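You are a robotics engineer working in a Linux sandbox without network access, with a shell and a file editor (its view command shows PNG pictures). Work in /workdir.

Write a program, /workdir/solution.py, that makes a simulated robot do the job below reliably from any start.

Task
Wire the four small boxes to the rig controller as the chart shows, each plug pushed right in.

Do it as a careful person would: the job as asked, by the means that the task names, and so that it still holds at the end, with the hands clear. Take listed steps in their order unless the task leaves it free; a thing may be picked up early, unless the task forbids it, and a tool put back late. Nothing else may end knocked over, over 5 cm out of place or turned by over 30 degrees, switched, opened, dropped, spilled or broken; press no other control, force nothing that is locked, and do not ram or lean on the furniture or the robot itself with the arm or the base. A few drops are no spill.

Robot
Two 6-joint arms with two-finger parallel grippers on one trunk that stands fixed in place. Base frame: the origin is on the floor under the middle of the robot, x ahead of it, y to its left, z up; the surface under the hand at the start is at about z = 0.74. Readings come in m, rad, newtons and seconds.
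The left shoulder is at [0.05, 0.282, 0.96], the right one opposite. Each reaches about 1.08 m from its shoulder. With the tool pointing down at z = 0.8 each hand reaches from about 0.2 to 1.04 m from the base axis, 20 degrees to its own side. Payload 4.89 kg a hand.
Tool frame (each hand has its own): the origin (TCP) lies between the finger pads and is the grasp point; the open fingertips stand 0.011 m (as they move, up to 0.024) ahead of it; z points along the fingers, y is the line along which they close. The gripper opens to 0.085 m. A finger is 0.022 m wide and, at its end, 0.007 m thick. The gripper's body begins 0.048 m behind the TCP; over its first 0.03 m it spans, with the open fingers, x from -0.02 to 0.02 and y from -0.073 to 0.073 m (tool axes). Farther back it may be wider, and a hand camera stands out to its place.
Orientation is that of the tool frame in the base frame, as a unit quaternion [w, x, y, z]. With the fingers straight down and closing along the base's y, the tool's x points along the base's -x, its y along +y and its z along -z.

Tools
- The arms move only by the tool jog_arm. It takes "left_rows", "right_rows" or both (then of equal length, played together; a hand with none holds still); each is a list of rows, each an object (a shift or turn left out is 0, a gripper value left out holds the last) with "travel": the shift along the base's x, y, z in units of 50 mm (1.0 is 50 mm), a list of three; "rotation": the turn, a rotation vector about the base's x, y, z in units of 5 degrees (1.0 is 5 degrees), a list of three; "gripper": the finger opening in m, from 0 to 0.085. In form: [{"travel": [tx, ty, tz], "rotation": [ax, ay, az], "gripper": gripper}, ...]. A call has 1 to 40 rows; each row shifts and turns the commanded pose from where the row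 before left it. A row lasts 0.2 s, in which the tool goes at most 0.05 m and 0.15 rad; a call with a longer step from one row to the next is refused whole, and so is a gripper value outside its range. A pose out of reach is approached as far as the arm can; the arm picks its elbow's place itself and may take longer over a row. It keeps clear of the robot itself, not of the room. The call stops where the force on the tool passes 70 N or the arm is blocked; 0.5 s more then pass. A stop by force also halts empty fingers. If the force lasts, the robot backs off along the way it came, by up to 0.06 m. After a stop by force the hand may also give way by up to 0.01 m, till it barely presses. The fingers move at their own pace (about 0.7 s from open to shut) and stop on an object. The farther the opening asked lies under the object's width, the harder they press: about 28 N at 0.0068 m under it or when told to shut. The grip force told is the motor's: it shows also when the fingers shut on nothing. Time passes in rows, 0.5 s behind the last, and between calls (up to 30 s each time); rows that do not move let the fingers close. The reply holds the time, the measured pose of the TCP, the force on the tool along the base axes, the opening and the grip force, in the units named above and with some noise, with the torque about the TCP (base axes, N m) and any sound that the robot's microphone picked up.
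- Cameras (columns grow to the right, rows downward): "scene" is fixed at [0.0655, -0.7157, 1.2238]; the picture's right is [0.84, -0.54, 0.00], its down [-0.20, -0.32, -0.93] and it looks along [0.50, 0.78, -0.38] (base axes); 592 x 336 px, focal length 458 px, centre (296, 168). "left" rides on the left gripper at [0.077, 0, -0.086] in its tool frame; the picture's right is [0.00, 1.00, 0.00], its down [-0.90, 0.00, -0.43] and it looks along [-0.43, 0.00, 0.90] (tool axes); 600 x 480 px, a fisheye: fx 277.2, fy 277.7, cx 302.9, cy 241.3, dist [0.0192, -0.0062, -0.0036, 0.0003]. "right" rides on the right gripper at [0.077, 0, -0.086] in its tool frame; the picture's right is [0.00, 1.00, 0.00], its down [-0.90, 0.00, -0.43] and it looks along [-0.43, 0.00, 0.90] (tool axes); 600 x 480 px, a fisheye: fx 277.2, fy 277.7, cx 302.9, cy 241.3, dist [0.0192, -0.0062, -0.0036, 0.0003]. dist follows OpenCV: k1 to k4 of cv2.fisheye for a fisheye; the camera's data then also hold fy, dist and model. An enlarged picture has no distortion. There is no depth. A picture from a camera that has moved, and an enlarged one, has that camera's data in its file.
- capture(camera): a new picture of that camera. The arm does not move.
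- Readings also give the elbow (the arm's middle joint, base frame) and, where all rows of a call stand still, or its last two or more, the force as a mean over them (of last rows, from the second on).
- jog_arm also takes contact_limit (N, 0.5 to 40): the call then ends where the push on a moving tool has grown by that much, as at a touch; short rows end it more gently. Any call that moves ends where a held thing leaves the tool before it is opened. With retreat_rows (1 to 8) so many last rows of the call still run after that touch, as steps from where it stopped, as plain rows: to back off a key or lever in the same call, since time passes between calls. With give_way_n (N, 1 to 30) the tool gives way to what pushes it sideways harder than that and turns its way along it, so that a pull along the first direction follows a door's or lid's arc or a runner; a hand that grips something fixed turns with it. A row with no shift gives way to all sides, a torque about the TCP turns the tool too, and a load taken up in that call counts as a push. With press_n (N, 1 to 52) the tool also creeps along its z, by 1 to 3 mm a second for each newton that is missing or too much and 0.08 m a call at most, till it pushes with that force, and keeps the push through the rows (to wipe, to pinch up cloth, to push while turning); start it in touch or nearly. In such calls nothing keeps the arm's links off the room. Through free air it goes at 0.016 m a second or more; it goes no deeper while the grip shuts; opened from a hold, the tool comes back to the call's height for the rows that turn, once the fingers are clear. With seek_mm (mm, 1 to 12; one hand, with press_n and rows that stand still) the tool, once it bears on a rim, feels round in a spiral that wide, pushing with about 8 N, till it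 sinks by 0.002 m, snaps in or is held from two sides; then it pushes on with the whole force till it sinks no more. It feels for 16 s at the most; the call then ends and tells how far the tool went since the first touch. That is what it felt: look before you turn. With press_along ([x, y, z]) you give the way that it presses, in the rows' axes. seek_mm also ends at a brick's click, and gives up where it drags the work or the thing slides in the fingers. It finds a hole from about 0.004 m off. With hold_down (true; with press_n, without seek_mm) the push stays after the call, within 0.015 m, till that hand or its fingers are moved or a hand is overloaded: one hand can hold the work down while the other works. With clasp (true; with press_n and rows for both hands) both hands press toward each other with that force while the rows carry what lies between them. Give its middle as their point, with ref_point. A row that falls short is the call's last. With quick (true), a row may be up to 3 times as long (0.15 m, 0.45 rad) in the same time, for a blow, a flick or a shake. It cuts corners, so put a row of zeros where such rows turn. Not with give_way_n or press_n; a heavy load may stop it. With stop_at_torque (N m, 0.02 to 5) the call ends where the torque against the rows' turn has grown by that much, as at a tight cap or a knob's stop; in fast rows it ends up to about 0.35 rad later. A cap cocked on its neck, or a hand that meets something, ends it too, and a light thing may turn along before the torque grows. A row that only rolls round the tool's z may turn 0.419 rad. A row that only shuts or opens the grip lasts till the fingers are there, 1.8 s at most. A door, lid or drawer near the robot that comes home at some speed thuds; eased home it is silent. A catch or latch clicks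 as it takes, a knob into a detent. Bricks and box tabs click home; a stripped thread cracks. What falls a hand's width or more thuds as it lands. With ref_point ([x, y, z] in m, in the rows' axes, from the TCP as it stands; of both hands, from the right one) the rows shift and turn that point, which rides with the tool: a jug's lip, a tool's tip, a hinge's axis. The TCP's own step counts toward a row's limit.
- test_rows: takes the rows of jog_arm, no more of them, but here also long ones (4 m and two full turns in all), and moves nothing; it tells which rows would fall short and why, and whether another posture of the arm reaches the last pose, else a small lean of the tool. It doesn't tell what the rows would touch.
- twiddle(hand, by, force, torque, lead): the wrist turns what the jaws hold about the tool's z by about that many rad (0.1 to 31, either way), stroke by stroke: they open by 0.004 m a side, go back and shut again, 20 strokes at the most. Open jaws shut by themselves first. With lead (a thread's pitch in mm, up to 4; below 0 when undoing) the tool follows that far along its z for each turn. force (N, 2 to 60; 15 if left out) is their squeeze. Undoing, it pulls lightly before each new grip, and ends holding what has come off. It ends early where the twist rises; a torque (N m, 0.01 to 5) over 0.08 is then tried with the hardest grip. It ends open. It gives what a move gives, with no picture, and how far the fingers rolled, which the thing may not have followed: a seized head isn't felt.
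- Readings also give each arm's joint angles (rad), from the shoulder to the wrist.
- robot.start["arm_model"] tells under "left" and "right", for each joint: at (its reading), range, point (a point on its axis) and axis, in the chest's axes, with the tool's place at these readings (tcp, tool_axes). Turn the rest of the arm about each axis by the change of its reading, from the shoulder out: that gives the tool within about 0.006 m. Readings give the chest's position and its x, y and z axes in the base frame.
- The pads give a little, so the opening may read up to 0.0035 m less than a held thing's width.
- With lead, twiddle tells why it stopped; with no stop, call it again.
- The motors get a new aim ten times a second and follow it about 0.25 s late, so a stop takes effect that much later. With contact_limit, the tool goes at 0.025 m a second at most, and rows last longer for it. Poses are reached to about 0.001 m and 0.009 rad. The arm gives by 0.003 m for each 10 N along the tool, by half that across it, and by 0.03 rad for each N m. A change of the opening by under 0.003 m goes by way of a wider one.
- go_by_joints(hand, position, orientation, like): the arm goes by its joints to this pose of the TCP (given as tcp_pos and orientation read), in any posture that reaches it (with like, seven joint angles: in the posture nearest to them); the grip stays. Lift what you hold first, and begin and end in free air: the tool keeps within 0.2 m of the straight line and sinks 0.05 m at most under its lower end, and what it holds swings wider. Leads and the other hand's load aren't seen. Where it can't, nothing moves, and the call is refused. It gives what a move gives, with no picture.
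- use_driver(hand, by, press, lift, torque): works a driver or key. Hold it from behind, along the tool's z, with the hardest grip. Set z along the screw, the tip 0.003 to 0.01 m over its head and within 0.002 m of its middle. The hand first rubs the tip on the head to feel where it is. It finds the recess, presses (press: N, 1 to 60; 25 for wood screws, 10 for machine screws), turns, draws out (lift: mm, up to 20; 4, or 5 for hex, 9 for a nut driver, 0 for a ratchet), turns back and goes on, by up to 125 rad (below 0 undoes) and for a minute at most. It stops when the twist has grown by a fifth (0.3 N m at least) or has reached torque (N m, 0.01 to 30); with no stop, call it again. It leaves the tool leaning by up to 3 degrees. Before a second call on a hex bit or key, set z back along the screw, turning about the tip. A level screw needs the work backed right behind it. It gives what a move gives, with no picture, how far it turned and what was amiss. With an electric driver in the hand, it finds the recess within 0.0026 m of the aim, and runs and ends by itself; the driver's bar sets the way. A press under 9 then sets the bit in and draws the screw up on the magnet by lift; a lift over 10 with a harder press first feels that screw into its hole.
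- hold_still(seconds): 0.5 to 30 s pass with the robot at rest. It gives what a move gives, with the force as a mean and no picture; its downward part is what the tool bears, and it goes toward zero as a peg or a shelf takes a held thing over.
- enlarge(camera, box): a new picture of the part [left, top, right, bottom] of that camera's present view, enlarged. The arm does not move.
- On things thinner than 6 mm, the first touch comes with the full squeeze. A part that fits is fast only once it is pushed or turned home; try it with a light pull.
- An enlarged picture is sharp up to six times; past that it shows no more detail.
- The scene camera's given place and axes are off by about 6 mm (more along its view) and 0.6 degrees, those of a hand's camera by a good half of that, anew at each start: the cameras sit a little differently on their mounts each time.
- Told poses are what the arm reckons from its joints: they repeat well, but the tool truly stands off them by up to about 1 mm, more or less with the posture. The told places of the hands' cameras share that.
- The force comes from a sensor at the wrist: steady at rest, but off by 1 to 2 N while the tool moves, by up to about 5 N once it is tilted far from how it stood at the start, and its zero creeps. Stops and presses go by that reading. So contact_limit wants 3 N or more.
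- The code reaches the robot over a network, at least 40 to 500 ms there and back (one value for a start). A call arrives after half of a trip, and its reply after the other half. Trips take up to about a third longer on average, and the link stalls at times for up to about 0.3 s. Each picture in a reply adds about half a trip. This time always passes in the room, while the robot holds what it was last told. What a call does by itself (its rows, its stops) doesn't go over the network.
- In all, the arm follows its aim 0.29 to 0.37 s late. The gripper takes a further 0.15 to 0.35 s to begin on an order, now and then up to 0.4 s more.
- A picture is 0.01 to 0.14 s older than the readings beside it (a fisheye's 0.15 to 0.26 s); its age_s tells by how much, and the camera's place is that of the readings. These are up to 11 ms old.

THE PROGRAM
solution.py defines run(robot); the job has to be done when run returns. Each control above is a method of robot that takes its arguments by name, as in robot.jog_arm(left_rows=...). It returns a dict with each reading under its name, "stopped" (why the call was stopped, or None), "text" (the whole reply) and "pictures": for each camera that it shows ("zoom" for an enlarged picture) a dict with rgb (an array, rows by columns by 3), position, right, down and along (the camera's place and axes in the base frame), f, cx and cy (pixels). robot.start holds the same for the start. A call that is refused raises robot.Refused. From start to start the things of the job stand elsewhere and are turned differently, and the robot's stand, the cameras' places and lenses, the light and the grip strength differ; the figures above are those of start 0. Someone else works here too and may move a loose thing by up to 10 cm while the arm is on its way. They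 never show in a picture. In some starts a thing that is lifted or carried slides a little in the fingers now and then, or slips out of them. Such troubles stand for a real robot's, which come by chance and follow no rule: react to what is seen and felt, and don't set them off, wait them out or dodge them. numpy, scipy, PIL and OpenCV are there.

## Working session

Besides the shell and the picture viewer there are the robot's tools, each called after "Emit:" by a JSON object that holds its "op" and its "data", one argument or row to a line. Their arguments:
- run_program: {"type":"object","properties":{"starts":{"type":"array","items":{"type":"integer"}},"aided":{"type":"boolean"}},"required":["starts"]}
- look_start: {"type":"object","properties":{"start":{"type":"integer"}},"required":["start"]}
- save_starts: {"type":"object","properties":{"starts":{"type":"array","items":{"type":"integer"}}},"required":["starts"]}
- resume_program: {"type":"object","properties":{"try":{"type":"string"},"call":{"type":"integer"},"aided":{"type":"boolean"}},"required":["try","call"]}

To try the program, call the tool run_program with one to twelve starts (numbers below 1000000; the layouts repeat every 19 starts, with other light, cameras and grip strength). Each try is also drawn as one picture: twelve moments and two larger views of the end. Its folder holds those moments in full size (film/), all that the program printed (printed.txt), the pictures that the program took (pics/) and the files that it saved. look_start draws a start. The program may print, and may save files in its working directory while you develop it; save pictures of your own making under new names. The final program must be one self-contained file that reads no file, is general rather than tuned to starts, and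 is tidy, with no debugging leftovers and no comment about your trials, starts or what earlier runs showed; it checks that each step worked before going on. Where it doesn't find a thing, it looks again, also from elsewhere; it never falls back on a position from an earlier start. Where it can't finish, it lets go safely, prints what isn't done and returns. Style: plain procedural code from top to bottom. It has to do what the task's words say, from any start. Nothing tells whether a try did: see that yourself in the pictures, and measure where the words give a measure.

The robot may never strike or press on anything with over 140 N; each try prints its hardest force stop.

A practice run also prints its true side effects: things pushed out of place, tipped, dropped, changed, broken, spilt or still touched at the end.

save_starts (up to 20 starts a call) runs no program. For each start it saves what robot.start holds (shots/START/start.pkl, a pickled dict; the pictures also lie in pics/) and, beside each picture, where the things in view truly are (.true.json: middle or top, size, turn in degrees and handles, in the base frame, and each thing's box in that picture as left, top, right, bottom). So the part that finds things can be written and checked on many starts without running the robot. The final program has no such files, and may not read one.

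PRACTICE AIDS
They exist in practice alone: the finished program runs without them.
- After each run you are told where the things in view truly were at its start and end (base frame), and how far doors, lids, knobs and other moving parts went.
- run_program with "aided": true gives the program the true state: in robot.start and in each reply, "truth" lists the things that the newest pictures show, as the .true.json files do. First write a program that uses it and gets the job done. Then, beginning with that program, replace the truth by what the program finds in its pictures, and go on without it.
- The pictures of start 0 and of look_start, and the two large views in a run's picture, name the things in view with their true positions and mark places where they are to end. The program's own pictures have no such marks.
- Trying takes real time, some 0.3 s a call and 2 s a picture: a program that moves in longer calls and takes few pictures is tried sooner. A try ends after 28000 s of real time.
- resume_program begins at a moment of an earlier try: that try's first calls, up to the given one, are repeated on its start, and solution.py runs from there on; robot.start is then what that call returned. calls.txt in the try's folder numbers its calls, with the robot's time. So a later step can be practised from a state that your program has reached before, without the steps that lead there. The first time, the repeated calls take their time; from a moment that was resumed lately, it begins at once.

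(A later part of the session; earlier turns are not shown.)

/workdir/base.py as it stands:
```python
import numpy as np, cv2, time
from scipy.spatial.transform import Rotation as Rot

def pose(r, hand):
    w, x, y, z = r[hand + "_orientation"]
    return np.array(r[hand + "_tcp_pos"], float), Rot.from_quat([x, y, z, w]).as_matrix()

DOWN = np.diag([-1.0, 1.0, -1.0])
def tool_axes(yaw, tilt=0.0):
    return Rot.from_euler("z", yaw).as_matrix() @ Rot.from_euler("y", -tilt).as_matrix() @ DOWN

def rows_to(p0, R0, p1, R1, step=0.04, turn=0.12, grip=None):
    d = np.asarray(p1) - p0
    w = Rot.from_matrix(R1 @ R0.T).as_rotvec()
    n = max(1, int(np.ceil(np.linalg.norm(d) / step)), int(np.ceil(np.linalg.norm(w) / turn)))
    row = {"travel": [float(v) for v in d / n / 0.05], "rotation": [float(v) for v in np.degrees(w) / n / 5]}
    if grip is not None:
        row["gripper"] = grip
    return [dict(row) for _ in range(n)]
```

Emit:
{"op": "run_program", "data": {
  "starts": [0],
  "aided": true
}}

```text
start 0: the program ran to its end; ended at 13 s after 18 calls; force stops 0; side effects: none; picture: runs/002_start0/film.png
truly, at the start (base frame, m): blue lead middle [0.334, 0.149, 0.743]; blue plug middle [0.393, 0.248, 0.747], turned -52.0 degrees; blue plug middle [0.445, 0.182, 0.747], turned -52.0 degrees; white lead middle [0.305, 0.072, 0.744]; white plug middle [0.404, 0.114, 0.746], turned -89.0 degrees; white plug middle [0.403, 0.03, 0.746], turned -92.0 degrees; green lead middle [0.388, -0.026, 0.743]; green plug middle [0.484, -0.061, 0.747], turned -94.0 degrees; green plug middle [0.49, 0.023, 0.747], turned -94.0 degrees; orange lead middle [0.369, -0.135, 0.743]; orange plug middle [0.427, -0.224, 0.746], turned -123.0 degrees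; orange plug middle [0.473, -0.154, 0.746], turned -123.0 degrees; wiring chart middle [0.782, 0.079, 0.873], turned -96.0 degrees; diffuser ring middle [0.448, -0.4, 0.746], turned -90.0 degrees; sensor barrel middle [0.448, -0.48, 0.761], turned -90.0 degrees; green light board middle [0.342, -0.402, 0.76], turned -90.0 degrees
truly, at the end (base frame, m): blue lead middle [0.334, 0.149, 0.743]; blue plug middle [0.393, 0.248, 0.747], turned -52.0 degrees; blue plug middle [0.445, 0.182, 0.747], turned -52.0 degrees; white lead middle [0.305, 0.072, 0.744]; white plug middle [0.404, 0.114, 0.746], turned -89.0 degrees; white plug middle [0.403, 0.03, 0.746], turned -92.0 degrees; green lead middle [0.388, -0.026, 0.743]; green plug middle [0.484, -0.061, 0.747], turned -94.0 degrees; green plug middle [0.49, 0.023, 0.747], turned -94.0 degrees; orange lead middle [0.369, -0.135, 0.743]; orange plug middle [0.427, -0.224, 0.746], turned -123.0 degrees; orange plug middle [0.473, -0.154, 0.746], turned -123.0 degrees; diffuser ring middle [0.448, -0.4, 0.746], turned -90.0 degrees; green light board middle [0.342, -0.402, 0.76], turned -90.0 degrees; sensor barrel middle [0.448, -0.48, 0.761], turned -90.0 degrees; wiring chart middle [0.782, 0.079, 0.873], turned -96.0 degrees
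0, 0.0, 1.0]]
cap 1.1708905696868896 taken dict_keys(['stopped', 'text', 'taken', 'truth', 'pictures'])
zoom 1.2951619625091553 2.69 times; it has an f, cx and cy of its own {'position': array([ 0.3913, -0.0299,  0.8757]), 'right': array([-0.0014,  1.    , -0.0024]), 'down': array([0.569 , 0.0027, 0.8223]), 'along': array([ 8.223e-01, -2.000e-04, -5.690e-01]), 'f': 745.2, 'cx': 309.3, 'cy': 427.1, 'age_s': 0.197, 'rgb': (600, 600, 3)}
go [0.5, -0.45, 1.1] 0.9523582458496094 [] t: 11.1
left_tcp_pos: [0.5006, -0.0297, 0.8393]
left_orientation: [0.258, -0.001, 0.966, -0.001]
left_force: [-0.1, -1.0, 0.5]
left_ft_torque: [0.14, -0.02, 0.08]
left_opening: 0.0851
left_grasp_force: 0.0
left_joint angles: [0.707, 0.529, 0.0, 1.988, 2.93, 1.899, 0.637]
left_elbow: [0.218, 0.2749, 1.3271]
right_tcp_pos: [0.5004, -0.4499, 1.0997]
right_orientation: [0.0, 0.0, 1.0, 0.0]
right_force: [-0.9, -0.1, 0.1]
right_ft_torque: [0.01, -0.12, 0.0]
right_opening: 0.0851
right_grasp_force: 0.0
right_joint angles: [-0.375, -0.164, 0.0, 1.831, 1.667, 1.571, -0.375]
right_elbow: [-0.0018, -0.388, 1.3792]
right joints allow a turn about the tool's z of: [3.316, -2.618]
chest position: [0.0, -0.0001, 0.9601]
chest axes: [[1.0, 0.0, 0.0], [0.0, 1.0, 0.0], [0.0, 0.0, 1.0]]
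go [0.5, -0.13, 0.84] 1.4204113483428955 [] t: 12.5
left_tcp_pos: [0.4994, -0.1306, 0.8399]
left_orientation: [0.258, -0.001, 0.966, 0.0]
left_force: [0.3, -1.6, -0.1]
left_ft_torque: [0.18, 0.03, 0.12]
left_opening: 0.0851
left_grasp_force: 0.1
left_joint angles: [0.834, 0.653, 0.0, 1.726, 2.747, 1.95, 0.764]
left_elbow: [0.228, 0.2241, 1.2982]
right_tcp_pos: [0.5003, -0.45, 1.0997]
right_orientation: [0.0, 0.0, 1.0, 0.0]
right_force: [-0.7, -0.3, -0.4]
right_ft_torque: [0.05, -0.1, 0.0]
right_opening: 0.0851
right_grasp_force: 0.0
right_joint angles: [-0.375, -0.164, 0.0, 1.831, 1.667, 1.571, -0.375]
right_elbow: [-0.0018, -0.388, 1.3792]
left joints allow a turn about the tool's z of: [3.665, -2.269]
chest position: [0.0, -0.0001, 0.9601]
chest axes: [[1.0, 0.0, 0.0], [0.0, 1.0, 0.0], [0.0, 0.0, 1.0]]
cap 1.394026756286621 taken dict_keys(['stopped', 'text', 'taken', 'truth', 'pictures'])
zoom 1.151848316192627 2.69 times; it has an f, cx and cy of its own {'position': array([ 0.39  , -0.1305,  0.8767]), 'right': array([-0.0012,  1.    , -0.0027]), 'down': array([0.5689, 0.003 , 0.8223]), 'along': array([ 8.224e-01, -6.000e-04, -5.689e-01]), 'f': 745.2, 'cx': 309.3, 'cy': 427.1, 'age_s': 0.204, 'rgb': (600, 600, 3)}
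```

```bash
cd /workdir; ls runs/002_start0 runs/002_start0/*/; cat runs/002_start0/calls.txt | cut -c1-200; python3 -c "
import cv2,numpy as np,glob
a=sorted(glob.glob('runs/002_start0/pics/*left.png'))[-5:]
b=sorted(glob.glob('runs/002_start0/pics/*zoom.png'))
print(a,b)
A=[cv2.imread(f) for f in a];B=[cv2.imread(f) for f in b]
cv2.imwrite('v/a.png',np.vstack([np.hstack([A[0],A[2],A[4]]),np.hstack(B[:3]),np.hstack(B[3:]+[B[0]*0])]))
"
```

```text
runs/002_start0:
calls.txt
film
film.png
pics
printed.txt
solution.py

runs/002_start0/film/:
00_0s.png
01_0s.png
02_6s.png
03_6s.png
04_6s.png
05_6s.png
06_13s.png
07_13s.png
08_13s.png
09_13s.png
10_13s.png
11_13s.png

runs/002_start0/pics/:
000_left.json
000_left.png
000_right.json
000_right.png
000_scene.json
000_scene.png
003_left.json
003_left.png
004_zoom.json
004_zoom.png
006_left.json
006_left.png
007_zoom.json
007_zoom.png
010_left.json
010_left.png
011_zoom.json
011_zoom.png
014_left.json
014_left.png
015_zoom.json
015_zoom.png
019_left.json
019_left.png
020_zoom.json
020_zoom.png
1 2.1 s jog_arm
2 3.3 s jog_arm
3 3.3 s capture
4 3.4 s enlarge
5 4.7 s jog_arm
6 4.8 s capture
7 4.9 s enlarge
8 6.5 s jog_arm
9 6.5 s capture
10 6.6 s enlarge
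11 8.6 s jog_arm
12 9.9 s jog_arm
13 10.0 s capture
14 10.1 s enlarge
15 11.1 s jog_arm
16 12.5 s jog_arm
17 12.6 s capture
18 12.7 s enlarge
['runs/002_start0/pics/003_left.png', 'runs/002_start0/pics/006_left.png', 'runs/002_start0/pics/010_left.png', 'runs/002_start0/pics/014_left.png', 'runs/002_start0/pics/019_left.png'] ['runs/002_start0/pics/004_zoom.png', 'runs/002_start0/pics/007_zoom.png', 'runs/002_start0/pics/011_zoom.png', 'runs/002_start0/pics/015_zoom.png', 'runs/002_start0/pics/020_zoom.png']
```

View /workdir/v/a.png

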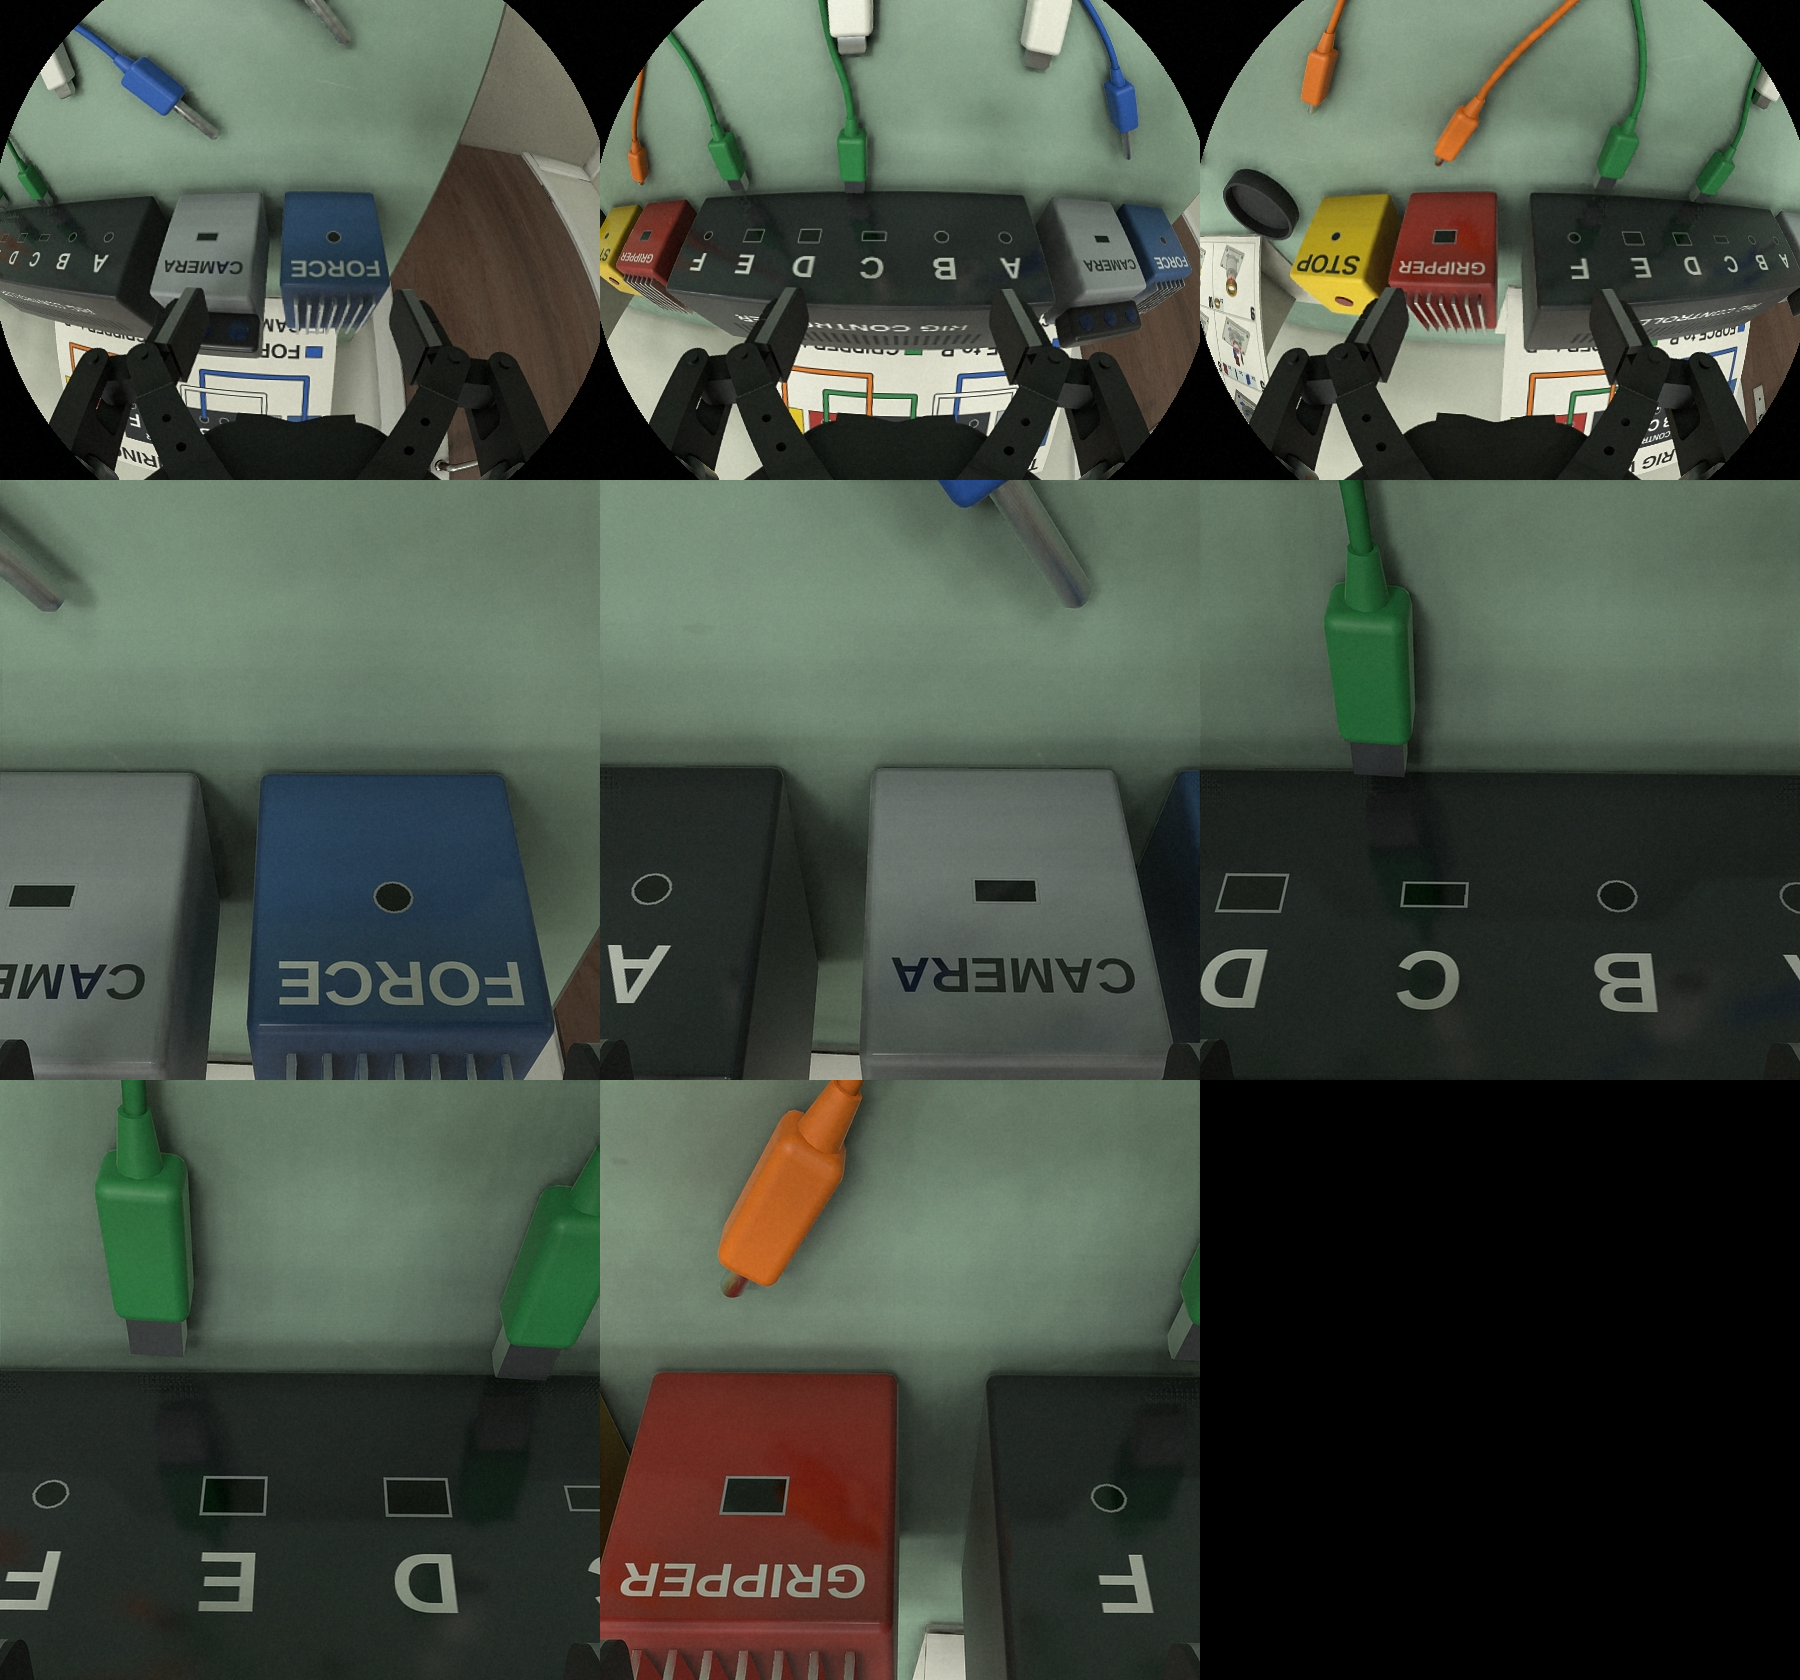

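```bash
cd /workdir; cat > dev.py <<'EOF'
import numpy as np, cv2, json, glob
def load(path):
    d=json.load(open(path[:-4]+'.json'))
    d={k:(np.array(v) if isinstance(v,list) else v) for k,v in d.items()}
    d['rgb']=cv2.imread(path)[:,:,::-1].copy()
    return d
def axes(p): return np.array([p['right'],p['down'],p['along']])
def ray(p,u,v):
    x=(u-p['cx'])/p['f']; y=(v-p['cy'])/p.get('fy',p['f'])
    if p.get('model')=='fisheye':
        td=np.hypot(x,y); t=td; k=p['dist']
        for _ in range(10): t=td/(1+k[0]*t**2+k[1]*t**4+k[2]*t**6+k[3]*t**8)
        d=np.array([x/td*np.sin(t),y/td*np.sin(t),np.cos(t)])
    else: d=np.array([x,y,1.])
    d=d@axes(p); return d/np.linalg.norm(d)
def project(p,P):
    c=(np.asarray(P)-p['position'])@axes(p).T
    if p.get('model')=='fisheye':
        r=np.hypot(c[...,0],c[...,1]); t=np.arctan2(r,c[...,2]); k=p['dist']
        s=t*(1+k[0]*t**2+k[1]*t**4+k[2]*t**6+k[3]*t**8)/np.maximum(r,1e-9)
    else: s=1/c[...,2]
    return np.stack([p['cx']+p['f']*c[...,0]*s,p['cy']+p.get('fy',p['f'])*c[...,1]*s],-1)
def tri(obs):
    A=np.zeros((3,3));b=np.zeros(3)
    for p,u,v in obs:
        d=ray(p,u,v);M=np.eye(3)-np.outer(d,d);A+=M;b+=M@p['position']
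    return np.linalg.solve(A,b)
def onplane(p,u,v,ax,val):
    d=ray(p,u,v); return p['position']+d*(val-p['position'][ax])/d[ax]
def warp(p,P):
    uv=project(p,P).astype(np.float32)
    return cv2.remap(p['rgb'],uv[...,0],uv[...,1],cv2.INTER_LINEAR)
EOF
python3 -c "
from dev import *
np.set_printoptions(precision=4,suppress=True)
Z=[load(f) for f in sorted(glob.glob('runs/002_start0/pics/*zoom.png'))]
print('cam',tri([(Z[0],42,416),(Z[1],405,411)]))
print('D',tri([(Z[2],52,412),(Z[3],417,417)]))
print('F',tri([(Z[3],50,414),(Z[4],508,418)]))
x=tri([(Z[2],52,412),(Z[3],417,417)])[0]
for n,i,u,v in [('force',0,393,417),('cam',1,405,411),('A',1,52,409),('B',2,417,416),('C',2,234,414),('D',2,52,412),('E',3,233,416),('F',3,50,414),('F',4,508,418),('grip',4,155,415),('foot',2,300,290)]:
    print(n,onplane(Z[i],u,v,0,x))
L=[load(f) for f in sorted(glob.glob('runs/002_start0/pics/*left.png'))][1:]
yy,zz=np.meshgrid(np.arange(0.33,-0.27,-0.0004),np.arange(0.85,0.72,-0.0004))
P=np.stack([yy*0+x,yy,zz],-1)
cv2.imwrite('v/a.png',np.vstack([warp(L[i],P) for i in (0,2,4)])[:,:,::-1])
"
```

```text
cam [0.5236 0.1914 0.7806]
D [ 0.5238 -0.0064  0.781 ]
F [ 0.524  -0.0867  0.781 ]
force [0.5238 0.2686 0.7805]
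cam [0.5238 0.1914 0.781 ]
A [0.5238 0.1135 0.7806]
B [0.5238 0.0736 0.7813]
C [0.5238 0.0336 0.781 ]
D [ 0.5238 -0.0065  0.7807]
E [ 0.5238 -0.0466  0.7811]
F [ 0.5238 -0.0866  0.7807]
F [ 0.5238 -0.0868  0.7816]
grip [ 0.5238 -0.1647  0.781 ]
foot [0.5238 0.0475 0.7431]
```

View /workdir/v/a.png

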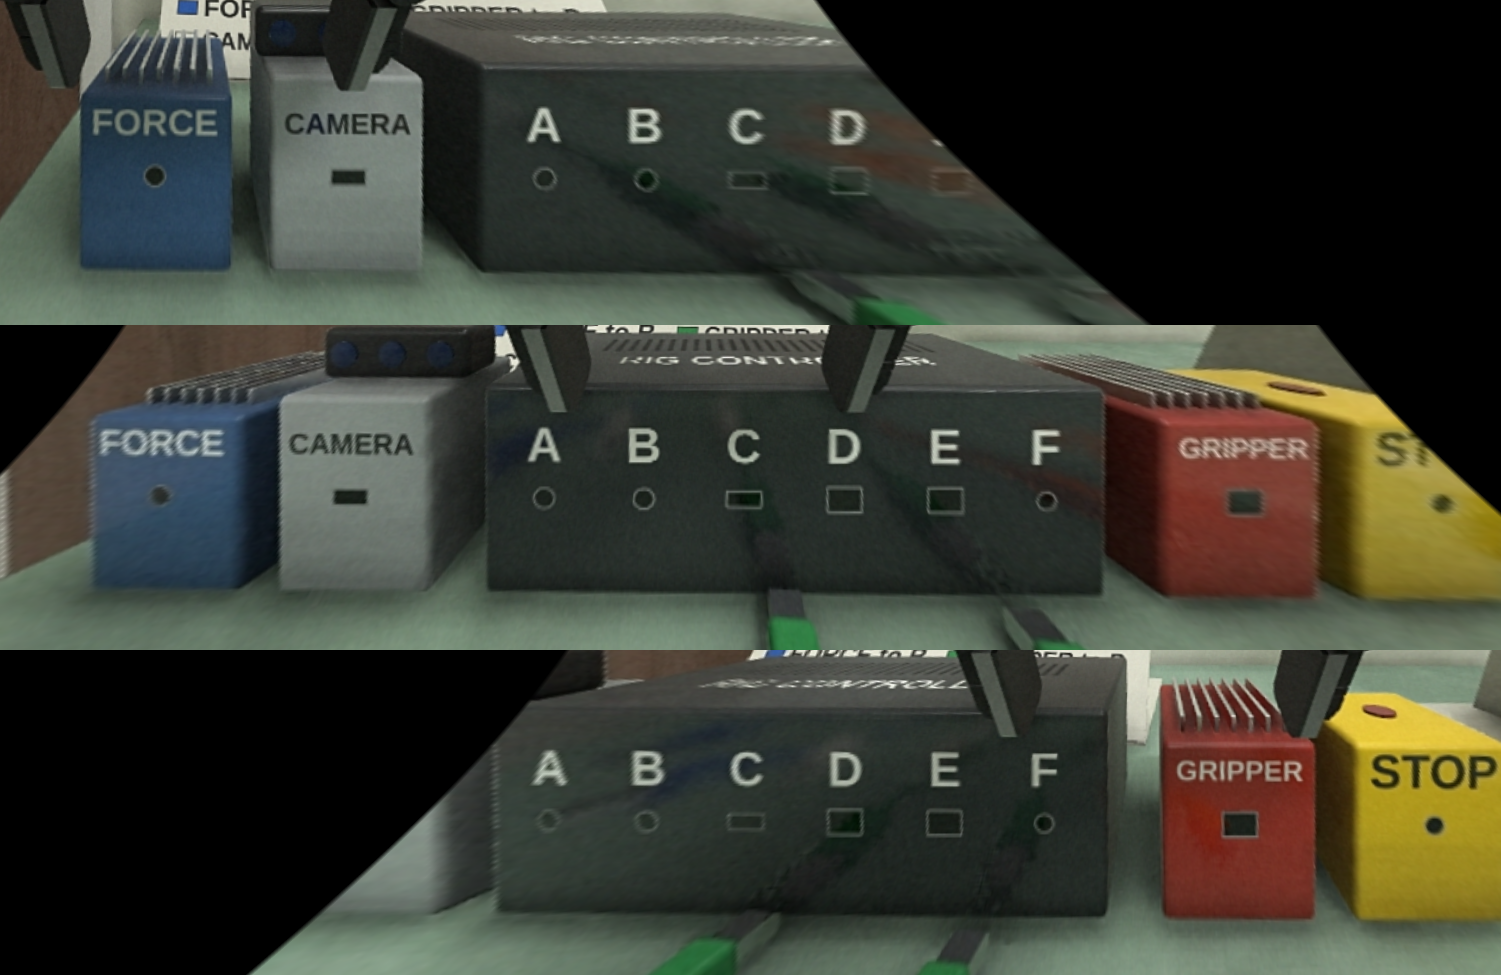

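```bash
cd /workdir; cat >> base.py <<'EOF'

LOG = open("log.txt", "w")
def log(*a):
    print(*[np.round(x, 4).tolist() if isinstance(x, np.ndarray) else x for x in a], file=LOG, flush=True)
S = {}
def note(tag, hand, r):
    S["r"] = r
    extra = [l for l in r["text"].split("\n") if not l.startswith(("left", "right", "chest", "t:"))]
    log(tag, "t", r["t"], r[hand + "_tcp_pos"], "F", r[hand + "_force"], "T", r[hand + "_ft_torque"], "open", r[hand + "_opening"], r[hand + "_grasp_force"], r["stopped"], extra)
    return r
def go(robot, hand, p, R, step=0.04, turn=0.12, grip=None, tag="go", **k):
    p0, R0 = pose(S["r"], hand)
    return note(tag, hand, robot.jog_arm(**{hand + "_rows": rows_to(p0, R0, p, R, step, turn, grip)}, **k))
def grip(robot, hand, w):
    return note("grip", hand, robot.jog_arm(**{hand + "_rows": [{"gripper": w}]}))
def plugs(robot, cam="scene"):
    t = robot.capture(camera=cam)["truth"]
    t = t["things"] if isinstance(t, dict) else t
    t = [x for x in t if "plug" in x["name"]]
    log(" | ".join("%s %s %s %s %s" % (x["name"][:2], x["centre"], x["yaw"], x["tilt"], x["foot_top_z"]) for x in t))
    return t
EOF
cat base.py > solution.py; cat >> solution.py <<'EOF'

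def run(robot):
    S["r"] = robot.start
    T = np.radians(12)
    H = "left"
    log(robot.start["truth"] if not isinstance(robot.start["truth"], dict) else robot.start["truth"].keys())
    for c, yaw in [([0.403, 0.03], -2), ([0.49, 0.023], -4), ([0.473, -0.154], -33),([0.393, 0.248], 38)]:
        yaw = np.radians(yaw)
        d = np.array([np.cos(yaw), np.sin(yaw), 0])
        c = np.array(c + [0.747])
        if c[1] < -0.1:
            go(robot, "right", [0.5, -0.45, 1.1], tool_axes(0, 0))
        go(robot, H, c + 0.075 * d + [0, 0, 0.13], tool_axes(yaw, 0))
        robot.enlarge(camera=H, box=[240, 60, 360, 180])
    # side viewer
    go(robot, H, c - 0.01 * d + [0, 0, 0.06], tool_axes(yaw, T), grip=0.04)
    robot.capture(camera=H)
    go(robot, H, c - 0.013 * d + [0, 0, 0.020], tool_axes(yaw, T), step=0.01)
    robot.capture(camera=H)
    grip(robot, H, 0.0)
    robot.capture(camera=H)
    robot.enlarge(camera=H, box=[220, 220, 380, 380])
    plugs(robot)
    go(robot, H, c - 0.013 * d + [0, 0, 0.051], tool_axes(yaw, T), step=0.01)
    plugs(robot)
    robot.enlarge(camera=H, box=[220, 220, 380, 380])
    go(robot, H, [0.46, 0.2686, 0.798], tool_axes(0, T), step=0.01, turn=0.06)
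    plugs(robot)
    robot.capture(camera=H)
    robot.enlarge(camera=H, box=[220, 220, 380, 380])
    go(robot, "right", [0.49, 0.0, 0.95], tool_axes(np.pi / 2, np.radians(30)))
    go(robot, "right", [0.45, 0.13, 0.87], tool_axes(np.pi / 2, np.radians(35)))
    plugs(robot, "right")
    robot.enlarge(camera="right", box=[200, 140, 400, 340])
EOF
```

```text
(no output)
```

Emit:
{"op": "run_program", "data": {
  "starts": [0],
  "aided": true
}}

```text
start 0: the program ran to its end; ended at 28 s after 28 calls; force stops 0; side effects: wr blue lead a is still touched; picture: runs/003_start0/film.png
truly, at the start (base frame, m): blue lead middle [0.334, 0.149, 0.743]; blue plug middle [0.393, 0.248, 0.747], turned -52.0 degrees; blue plug middle [0.445, 0.182, 0.747], turned -52.0 degrees; white lead middle [0.305, 0.072, 0.744]; white plug middle [0.404, 0.114, 0.746], turned -89.0 degrees; white plug middle [0.403, 0.03, 0.746], turned -92.0 degrees; green lead middle [0.388, -0.026, 0.743]; green plug middle [0.484, -0.061, 0.747], turned -94.0 degrees; green plug middle [0.49, 0.023, 0.747], turned -94.0 degrees; orange lead middle [0.369, -0.135, 0.743]; orange plug middle [0.427, -0.224, 0.746], turned -123.0 degrees; orange plug middle [0.473, -0.154, 0.746], turned -123.0 degrees; wiring chart middle [0.782, 0.079, 0.873], turned -96.0 degrees; diffuser ring middle [0.448, -0.4, 0.746], turned -90.0 degrees; sensor barrel middle [0.448, -0.48, 0.761], turned -90.0 degrees; green light board middle [0.342, -0.402, 0.76], turned -90.0 degrees
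truly, at the end (base frame, m): blue lead middle [0.358, 0.237, 0.753]; blue plug middle [0.474, 0.269, 0.78], turned -90.0 degrees; blue plug middle [0.454, 0.182, 0.747], turned -96.0 degrees; white lead middle [0.307, 0.081, 0.743]; white plug middle [0.404, 0.118, 0.746], turned -99.0 degrees; white plug middle [0.403, 0.03, 0.746], turned -92.0 degrees; green lead middle [0.388, -0.026, 0.743]; green plug middle [0.484, -0.061, 0.747], turned -94.0 degrees; green plug middle [0.49, 0.023, 0.747], turned -94.0 degrees; orange lead middle [0.369, -0.135, 0.743]; orange plug middle [0.427, -0.224, 0.746], turned -123.0 degrees; orange plug middle [0.473, -0.154, 0.746], turned -123.0 degrees; wiring chart middle [0.782, 0.079, 0.873], turned -96.0 degrees
```

```bash
cd /workdir; cat > mont.py <<'EOF'
import sys,cv2,numpy as np
# usage: mont.py out cols cell files...
out,cols,cell=sys.argv[1],int(sys.argv[2]),int(sys.argv[3])
ims=[]
for f in sys.argv[4:]:
    im=cv2.imread(f); s=cell/max(im.shape[:2]); im=cv2.resize(im,None,fx=s,fy=s,interpolation=cv2.INTER_AREA)
    cv2.putText(im,'/'.join(f.split('/')[-3:]).replace('/pics','').replace('.png',''),(3,14),0,0.45,(255,0,255),1)
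    ims.append(im)
h=max(i.shape[0] for i in ims)
ims=[cv2.copyMakeBorder(i,0,h-i.shape[0],0,cell-i.shape[1],0) for i in ims]
while len(ims)%cols: ims.append(ims[0]*0)
cv2.imwrite(out,np.vstack([np.hstack(ims[k:k+cols]) for k in range(0,len(ims),cols)]))
EOF
R=runs/003_start0; cut -c1-330 $R/log.txt; ls $R/pics/*.png; python3 mont.py v/a.png 4 450 $(ls $R/pics/*.png | grep -v 000_ | grep -v scene)
```

```text
[{'name': 'blue lead', 'centre': [0.334, 0.149, 0.743], 'corners': [[0.28, 0.151, 0.742], [0.318, 0.097, 0.742], [0.418, 0.161, 0.747], [0.366, 0.228, 0.747]], 'top_z': 0.747}, {'name': 'blue plug', 'centre': [0.393, 0.248, 0.747], 'size': [0.015, 0.015, 0.072], 'yaw': -52.0, 'tilt': 90, 'foot_top_z': [0.74, 0.755]}, {'name': 'b
go t 2.5 [0.4775, 0.0271, 0.8776] F [0.6, 0.5, 0.3] T [-0.05, 0.07, -0.01] open 0.0851 0.0 None []
go t 4.0 [0.5652, 0.018, 0.8772] F [-0.3, 0.2, 0.5] T [-0.03, -0.04, 0.01] open 0.0851 0.0 None []
go t 6.0 [0.5002, -0.4491, 1.0998] F [-0.5, -0.3, 0.0] T [0.05, -0.06, 0.01] open 0.0851 0.0 None []
go t 8.2 [0.5358, -0.1953, 0.8765] F [0.5, 0.3, 0.3] T [-0.04, 0.07, -0.01] open 0.0851 0.0 None []
go t 11.6 [0.4528, 0.2951, 0.8763] F [0.0, -0.3, -0.2] T [0.07, -0.03, -0.01] open 0.0851 0.1 None []
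go t 13.7 [0.3849, 0.2421, 0.8079] F [0.1, -0.4, 0.4] T [0.05, 0.01, 0.02] open 0.04 0.1 None []
go t 15.5 [0.3831, 0.2396, 0.7666] F [-0.1, 0.2, 0.8] T [-0.01, -0.01, 0.0] open 0.04 0.0 None []
grip t 17.4 [0.383, 0.2396, 0.7666] F [-0.1, 0.1, 0.0] T [0.01, -0.03, -0.01] open 0.0154 28.0 None []
bl [0.394, 0.248, 0.748] -52.0 90 [0.74, 0.755] | bl [0.445, 0.182, 0.747] -52.0 90 [0.74, 0.755] | wh [0.404, 0.114, 0.746] -89.0 89 [0.74, 0.753] | wh [0.403, 0.03, 0.746] -92.0 90 [0.74, 0.752] | gr [0.484, -0.061, 0.747] -94.0 90 [0.74, 0.754] | gr [0.49, 0.023, 0.747] -94.0 90 [0.74, 0.754] | or [0.427, -0.224, 0.746] -123.
go t 19.2 [0.3823, 0.2398, 0.7983] F [-0.2, 0.2, -0.2] T [-0.02, -0.03, -0.03] open 0.0154 27.5 None []
bl [0.393, 0.248, 0.78] -52.0 90 [0.772, 0.787] | bl [0.445, 0.182, 0.747] -52.0 90 [0.74, 0.755] | wh [0.404, 0.114, 0.746] -89.0 89 [0.74, 0.753] | wh [0.403, 0.03, 0.746] -92.0 90 [0.74, 0.752] | gr [0.484, -0.061, 0.747] -94.0 90 [0.74, 0.754] | gr [0.49, 0.023, 0.747] -94.0 90 [0.74, 0.754] | or [0.427, -0.224, 0.746] -123.
go t 22.7 [0.4604, 0.2689, 0.7979] F [-0.4, -0.5, 0.1] T [0.05, -0.09, -0.01] open 0.0154 27.6 None []
bl [0.474, 0.269, 0.779] -90.0 90 [0.772, 0.787] | bl [0.454, 0.182, 0.747] -96.0 90 [0.74, 0.755] | wh [0.404, 0.118, 0.746] -99.0 90 [0.74, 0.752] | wh [0.403, 0.03, 0.746] -92.0 90 [0.74, 0.752] | gr [0.484, -0.061, 0.747] -94.0 90 [0.74, 0.754] | gr [0.49, 0.023, 0.747] -94.0 90 [0.74, 0.754] | or [0.427, -0.224, 0.746] -123
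go t 26.6 [0.4907, -0.0003, 0.9502] F [-0.3, 2.3, -1.3] T [-0.15, -0.07, -0.01] open 0.0851 0.1 None []
go t 28.1 [0.4499, 0.1298, 0.8698] F [-0.8, 1.2, -1.0] T [-0.03, -0.12, -0.05] open 0.0851 0.0 None []
bl [0.474, 0.269, 0.779] -90.0 90 [0.772, 0.787] | bl [0.454, 0.182, 0.747] -96.0 90 [0.74, 0.755] | wh [0.404, 0.118, 0.746] -99.0 90 [0.74, 0.752] | wh [0.403, 0.03, 0.746] -92.0 90 [0.74, 0.752] | gr [0.484, -0.061, 0.747] -94.0 90 [0.74, 0.754] | gr [0.49, 0.023, 0.747] -94.0 90 [0.74, 0.754] | or [0.427, -0.224, 0.746] -123
runs/003_start0/pics/000_left.png
runs/003_start0/pics/000_right.png
runs/003_start0/pics/000_scene.png
runs/003_start0/pics/002_zoom.png
runs/003_start0/pics/004_zoom.png
runs/003_start0/pics/008_zoom.png
runs/003_start0/pics/011_zoom.png
runs/003_start0/pics/013_left.png
runs/003_start0/pics/015_left.png
runs/003_start0/pics/018_left.png
runs/003_start0/pics/019_zoom.png
runs/003_start0/pics/020_scene.png
runs/003_start0/pics/022_scene.png
runs/003_start0/pics/023_zoom.png
runs/003_start0/pics/025_scene.png
runs/003_start0/pics/026_left.png
runs/003_start0/pics/027_zoom.png
runs/003_start0/pics/031_right.png
runs/003_start0/pics/032_zoom.png
```

View /workdir/v/a.png

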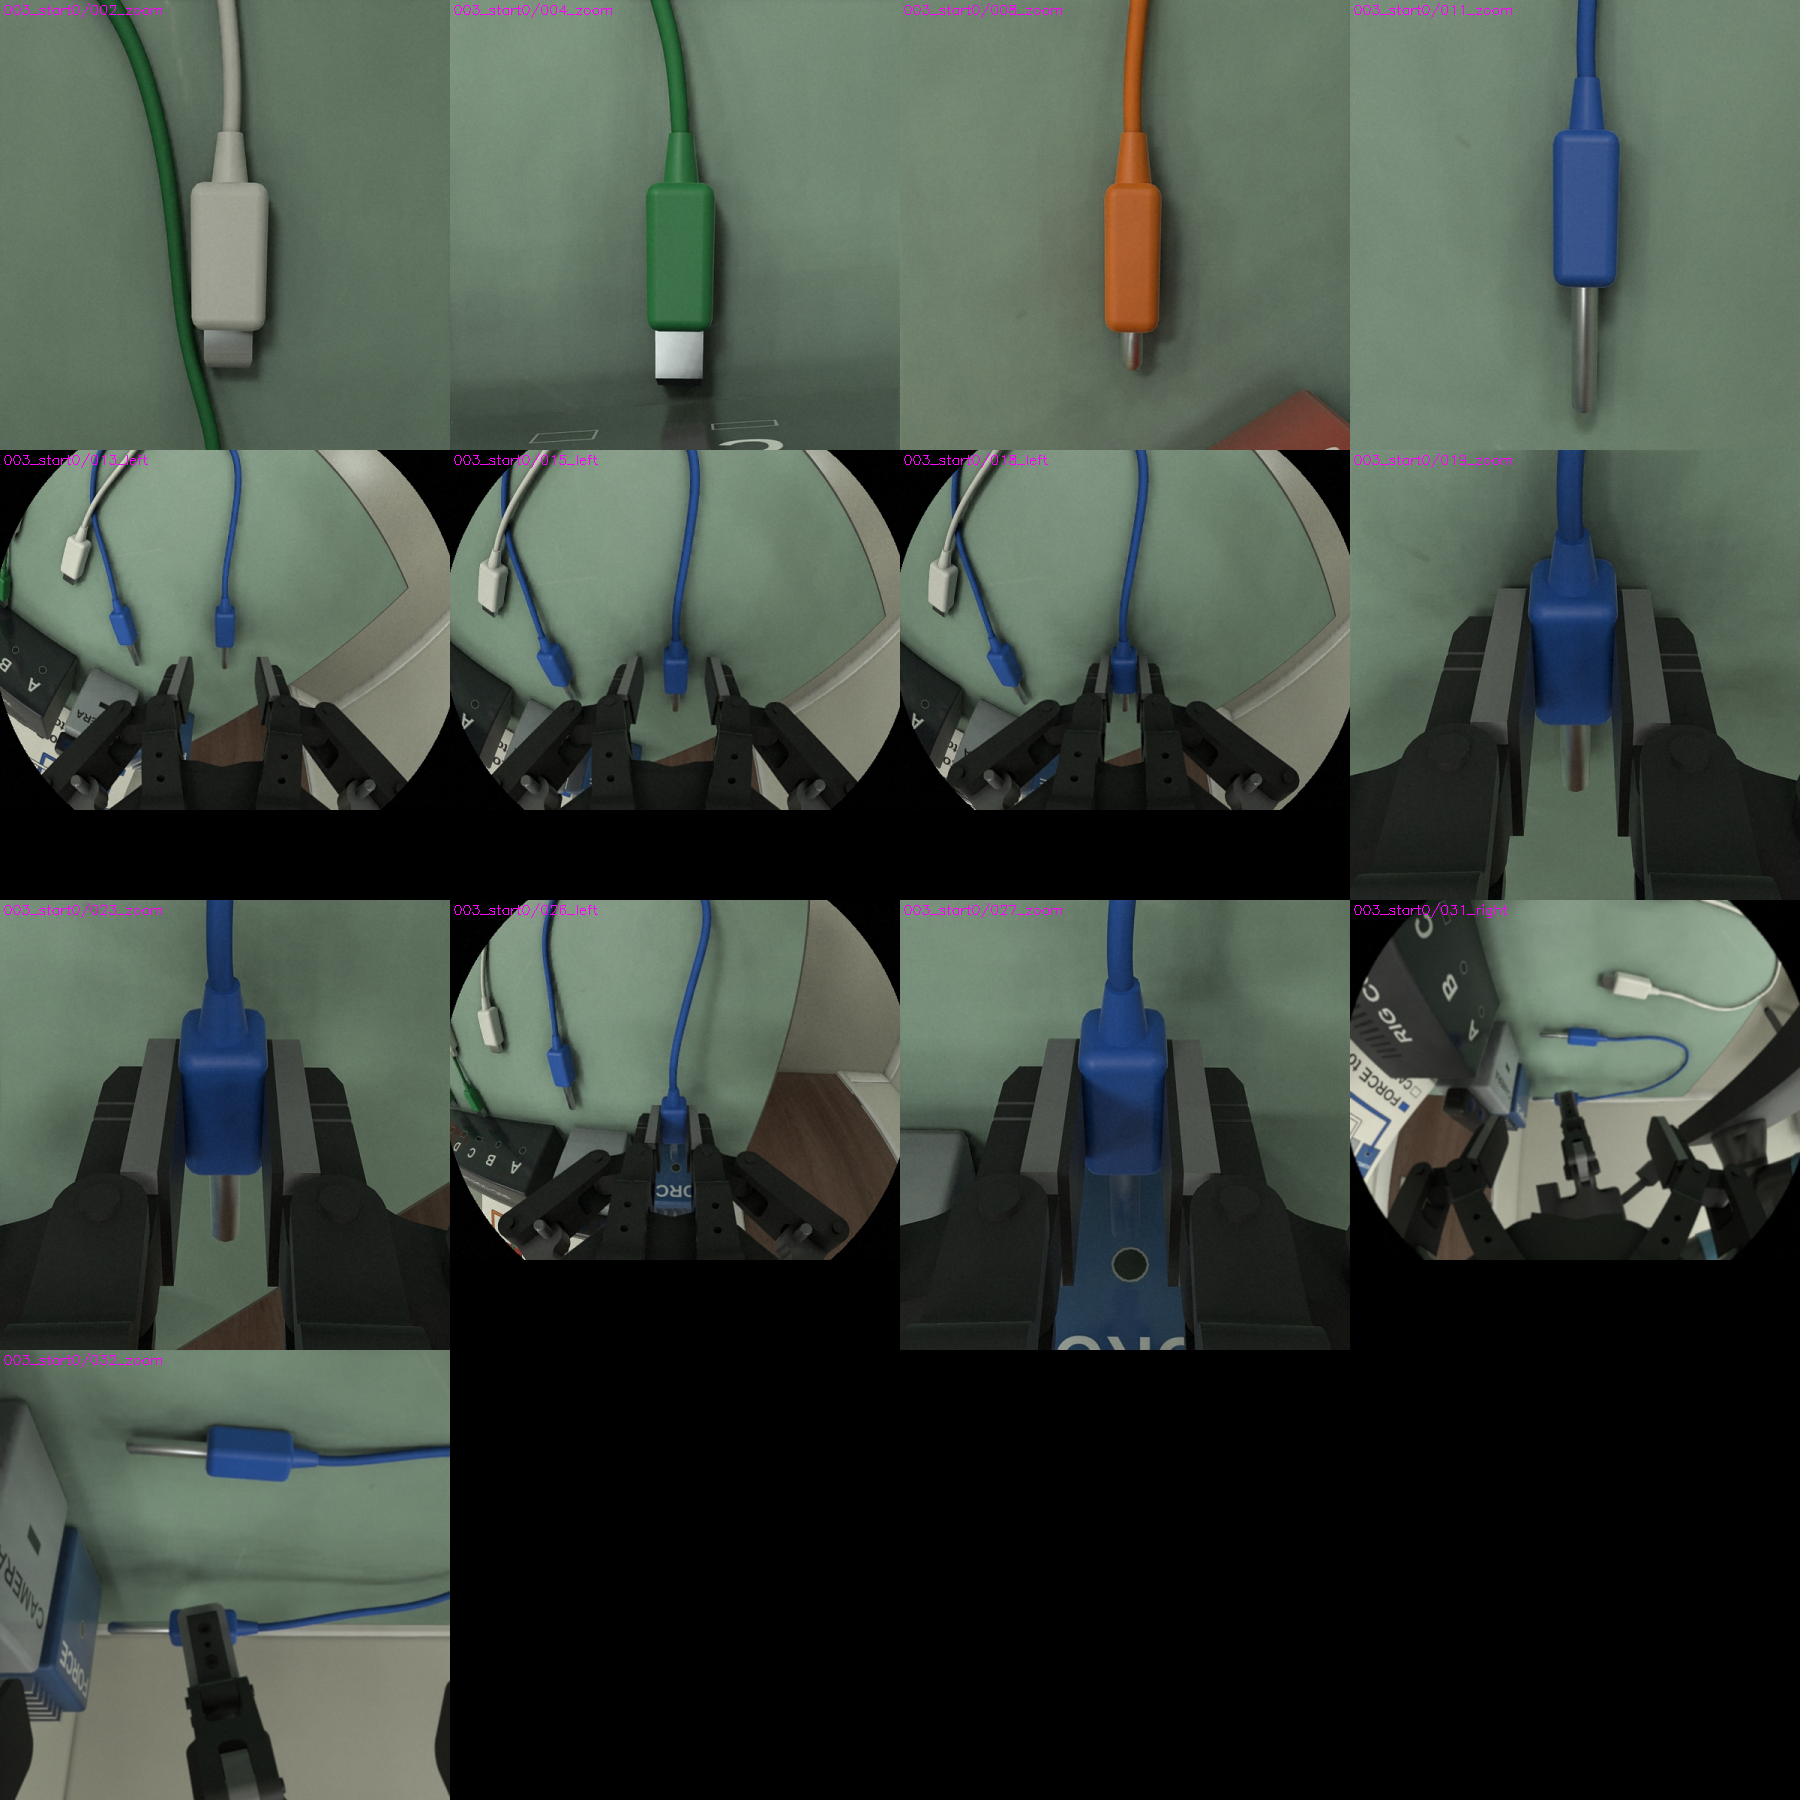

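```bash
cd /workdir; cat > head_exp.py <<'EOF'
def plugs(robot, cam="scene", col=""):
    t = robot.capture(camera=cam)["truth"]
    t = [x for x in t if "plug" in x["name"] and x["name"].startswith(col)]
    log(" | ".join("%s %s %s %s %s" % (x["name"][:2], x["centre"], x["yaw"], x["tilt"], x["foot_top_z"]) for x in t))
    return t
def rel(robot, hand, d, step=0.01, tag="rel", **k):
    p0, R0 = pose(S["r"], hand)
    return go(robot, hand, p0 + d, R0, step=step, tag=tag, **k)
EOF
cat head_exp.py >> base.py
cat base.py > solution.py; cat >> solution.py <<'EOF'

def run(robot):
    H = "left"
    note("s", H, robot.hold_still(seconds=0.5))
    rel(robot, H, [0.02, 0, -0.002], step=0.002, contact_limit=4)
    plugs(robot, col="bl")
    robot.enlarge(camera=H, box=[220, 220, 380, 380])
    note("seek", H, robot.jog_arm(left_rows=[{}] * 3, press_n=20, seek_mm=5, press_along=[1, 0, 0]))
    plugs(robot, col="bl")
    robot.enlarge(camera=H, box=[220, 220, 380, 380])
    robot.enlarge(camera="right", box=[200, 140, 400, 340])
    note("s", H, robot.hold_still(seconds=0.5))
    for i in range(6):
        rel(robot, H, [-0.001, 0, 0], step=0.001)
    plugs(robot, col="bl")
    robot.enlarge(camera="right", box=[200, 140, 400, 340])
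EOF
```

```text
(no output)
```

Emit:
{"op": "resume_program", "data": {
  "try": "runs/003_start0",
  "call": 28,
  "aided": true
}}

```text
start 0: the program ran to its end; ended at 47 s after 17 calls; force stops 0; side effects: wr blue lead a is still touched; picture: runs/004_start0/film.png
truly, at the start (base frame, m): blue lead middle [0.334, 0.149, 0.743]; blue plug middle [0.393, 0.248, 0.747], turned -52.0 degrees; blue plug middle [0.445, 0.182, 0.747], turned -52.0 degrees; white lead middle [0.305, 0.072, 0.744]; white plug middle [0.404, 0.114, 0.746], turned -89.0 degrees; white plug middle [0.403, 0.03, 0.746], turned -92.0 degrees; green lead middle [0.388, -0.026, 0.743]; green plug middle [0.484, -0.061, 0.747], turned -94.0 degrees; green plug middle [0.49, 0.023, 0.747], turned -94.0 degrees; orange lead middle [0.369, -0.135, 0.743]; orange plug middle [0.427, -0.224, 0.746], turned -123.0 degrees; orange plug middle [0.473, -0.154, 0.746], turned -123.0 degrees; wiring chart middle [0.782, 0.079, 0.873], turned -96.0 degrees; diffuser ring middle [0.448, -0.4, 0.746], turned -90.0 degrees; sensor barrel middle [0.448, -0.48, 0.761], turned -90.0 degrees; green light board middle [0.342, -0.402, 0.76], turned -90.0 degrees
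truly, at the end (base frame, m): blue lead middle [0.384, 0.25, 0.754]; blue plug middle [0.514, 0.27, 0.78], turned -90.0 degrees; blue plug middle [0.458, 0.178, 0.747], turned -103.0 degrees; white lead middle [0.307, 0.081, 0.743]; white plug middle [0.404, 0.118, 0.746], turned -99.0 degrees; white plug middle [0.403, 0.03, 0.746], turned -92.0 degrees; green lead middle [0.388, -0.026, 0.743]; green plug middle [0.484, -0.061, 0.747], turned -94.0 degrees; green plug middle [0.49, 0.023, 0.747], turned -94.0 degrees; orange lead middle [0.369, -0.135, 0.743]; orange plug middle [0.427, -0.224, 0.746], turned -123.0 degrees; orange plug middle [0.473, -0.154, 0.746], turned -123.0 degrees; wiring chart middle [0.782, 0.079, 0.873], turned -96.0 degrees
```

```bash
cd /workdir; R=runs/004_start0; cut -c1-430 $R/log.txt; python3 mont.py v/a.png 4 450 $(ls $R/pics/*zoom.png | tail -4)
```

```text
s t 29.4 [0.4607, 0.2691, 0.7983] F [-0.3, -0.7, -0.1] T [0.1, -0.08, 0.02] open 0.0154 27.8 None []
rel t 32.1 [0.4743, 0.2693, 0.7969] F [-1.0, 0.4, 0.8] T [0.07, -0.1, 0.03] open 0.0154 27.7 stopped in row 10 (left hand): the force on the tool changed by as much as was asked; the commanded pose now lies on the row's line, as far along as the tool got ["stopped in row 10 (left hand): the force on the tool changed by as much as was asked; the commanded pose now lies on the row's line, as far along as the tool got"]
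bl [0.488, 0.269, 0.778] -90.0 90 [0.77, 0.786] | bl [0.454, 0.182, 0.747] -96.0 90 [0.74, 0.755]
seek t 38.9 [0.5046, 0.2706, 0.7996] F [-1.9, -1.3, 0.2] T [0.08, -0.12, 0.03] open 0.0147 27.8 stopped in row 3 (left hand): it sank and bears again, or is held from two sides; the commanded pose is now the measured one ['the left tool went since the first touch: [0.0298, 0.0014, 0.0026]', 'heard: snap', 'stopped in row 3 (left hand): it sank and bears again, or is held from two sides; the commanded pose is now the measured o
bl [0.517, 0.27, 0.78] -90.0 89 [0.772, 0.789] | bl [0.458, 0.179, 0.747] -103.0 90 [0.74, 0.755]
s t 40.3 [0.5046, 0.2706, 0.7996] F [-0.5, -0.8, -0.4] T [0.08, -0.1, 0.05] open 0.0147 28.0 None []
rel t 41.4 [0.5046, 0.2706, 0.7996] F [-0.4, -0.8, -0.1] T [0.08, -0.09, 0.05] open 0.0147 28.2 None []
rel t 42.5 [0.5046, 0.2706, 0.7995] F [3.6, -0.1, -0.8] T [0.09, -0.13, 0.03] open 0.0147 27.6 None []
rel t 43.6 [0.5045, 0.2706, 0.7995] F [6.9, -1.6, -0.9] T [0.05, -0.09, 0.0] open 0.0147 28.0 None []
rel t 44.9 [0.5041, 0.2707, 0.7994] F [10.1, -0.8, -1.5] T [0.04, -0.13, 0.02] open 0.0147 27.6 None []
rel t 46.0 [0.5032, 0.2707, 0.7995] F [9.9, -0.9, -1.2] T [0.05, -0.17, 0.0] open 0.0147 27.4 None []
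rel t 47.1 [0.5019, 0.2706, 0.7994] F [10.2, -0.8, -1.2] T [0.04, -0.15, -0.01] open 0.0147 27.9 None []
bl [0.514, 0.27, 0.78] -90.0 89 [0.772, 0.788] | bl [0.458, 0.178, 0.747] -103.0 90 [0.74, 0.755]
```

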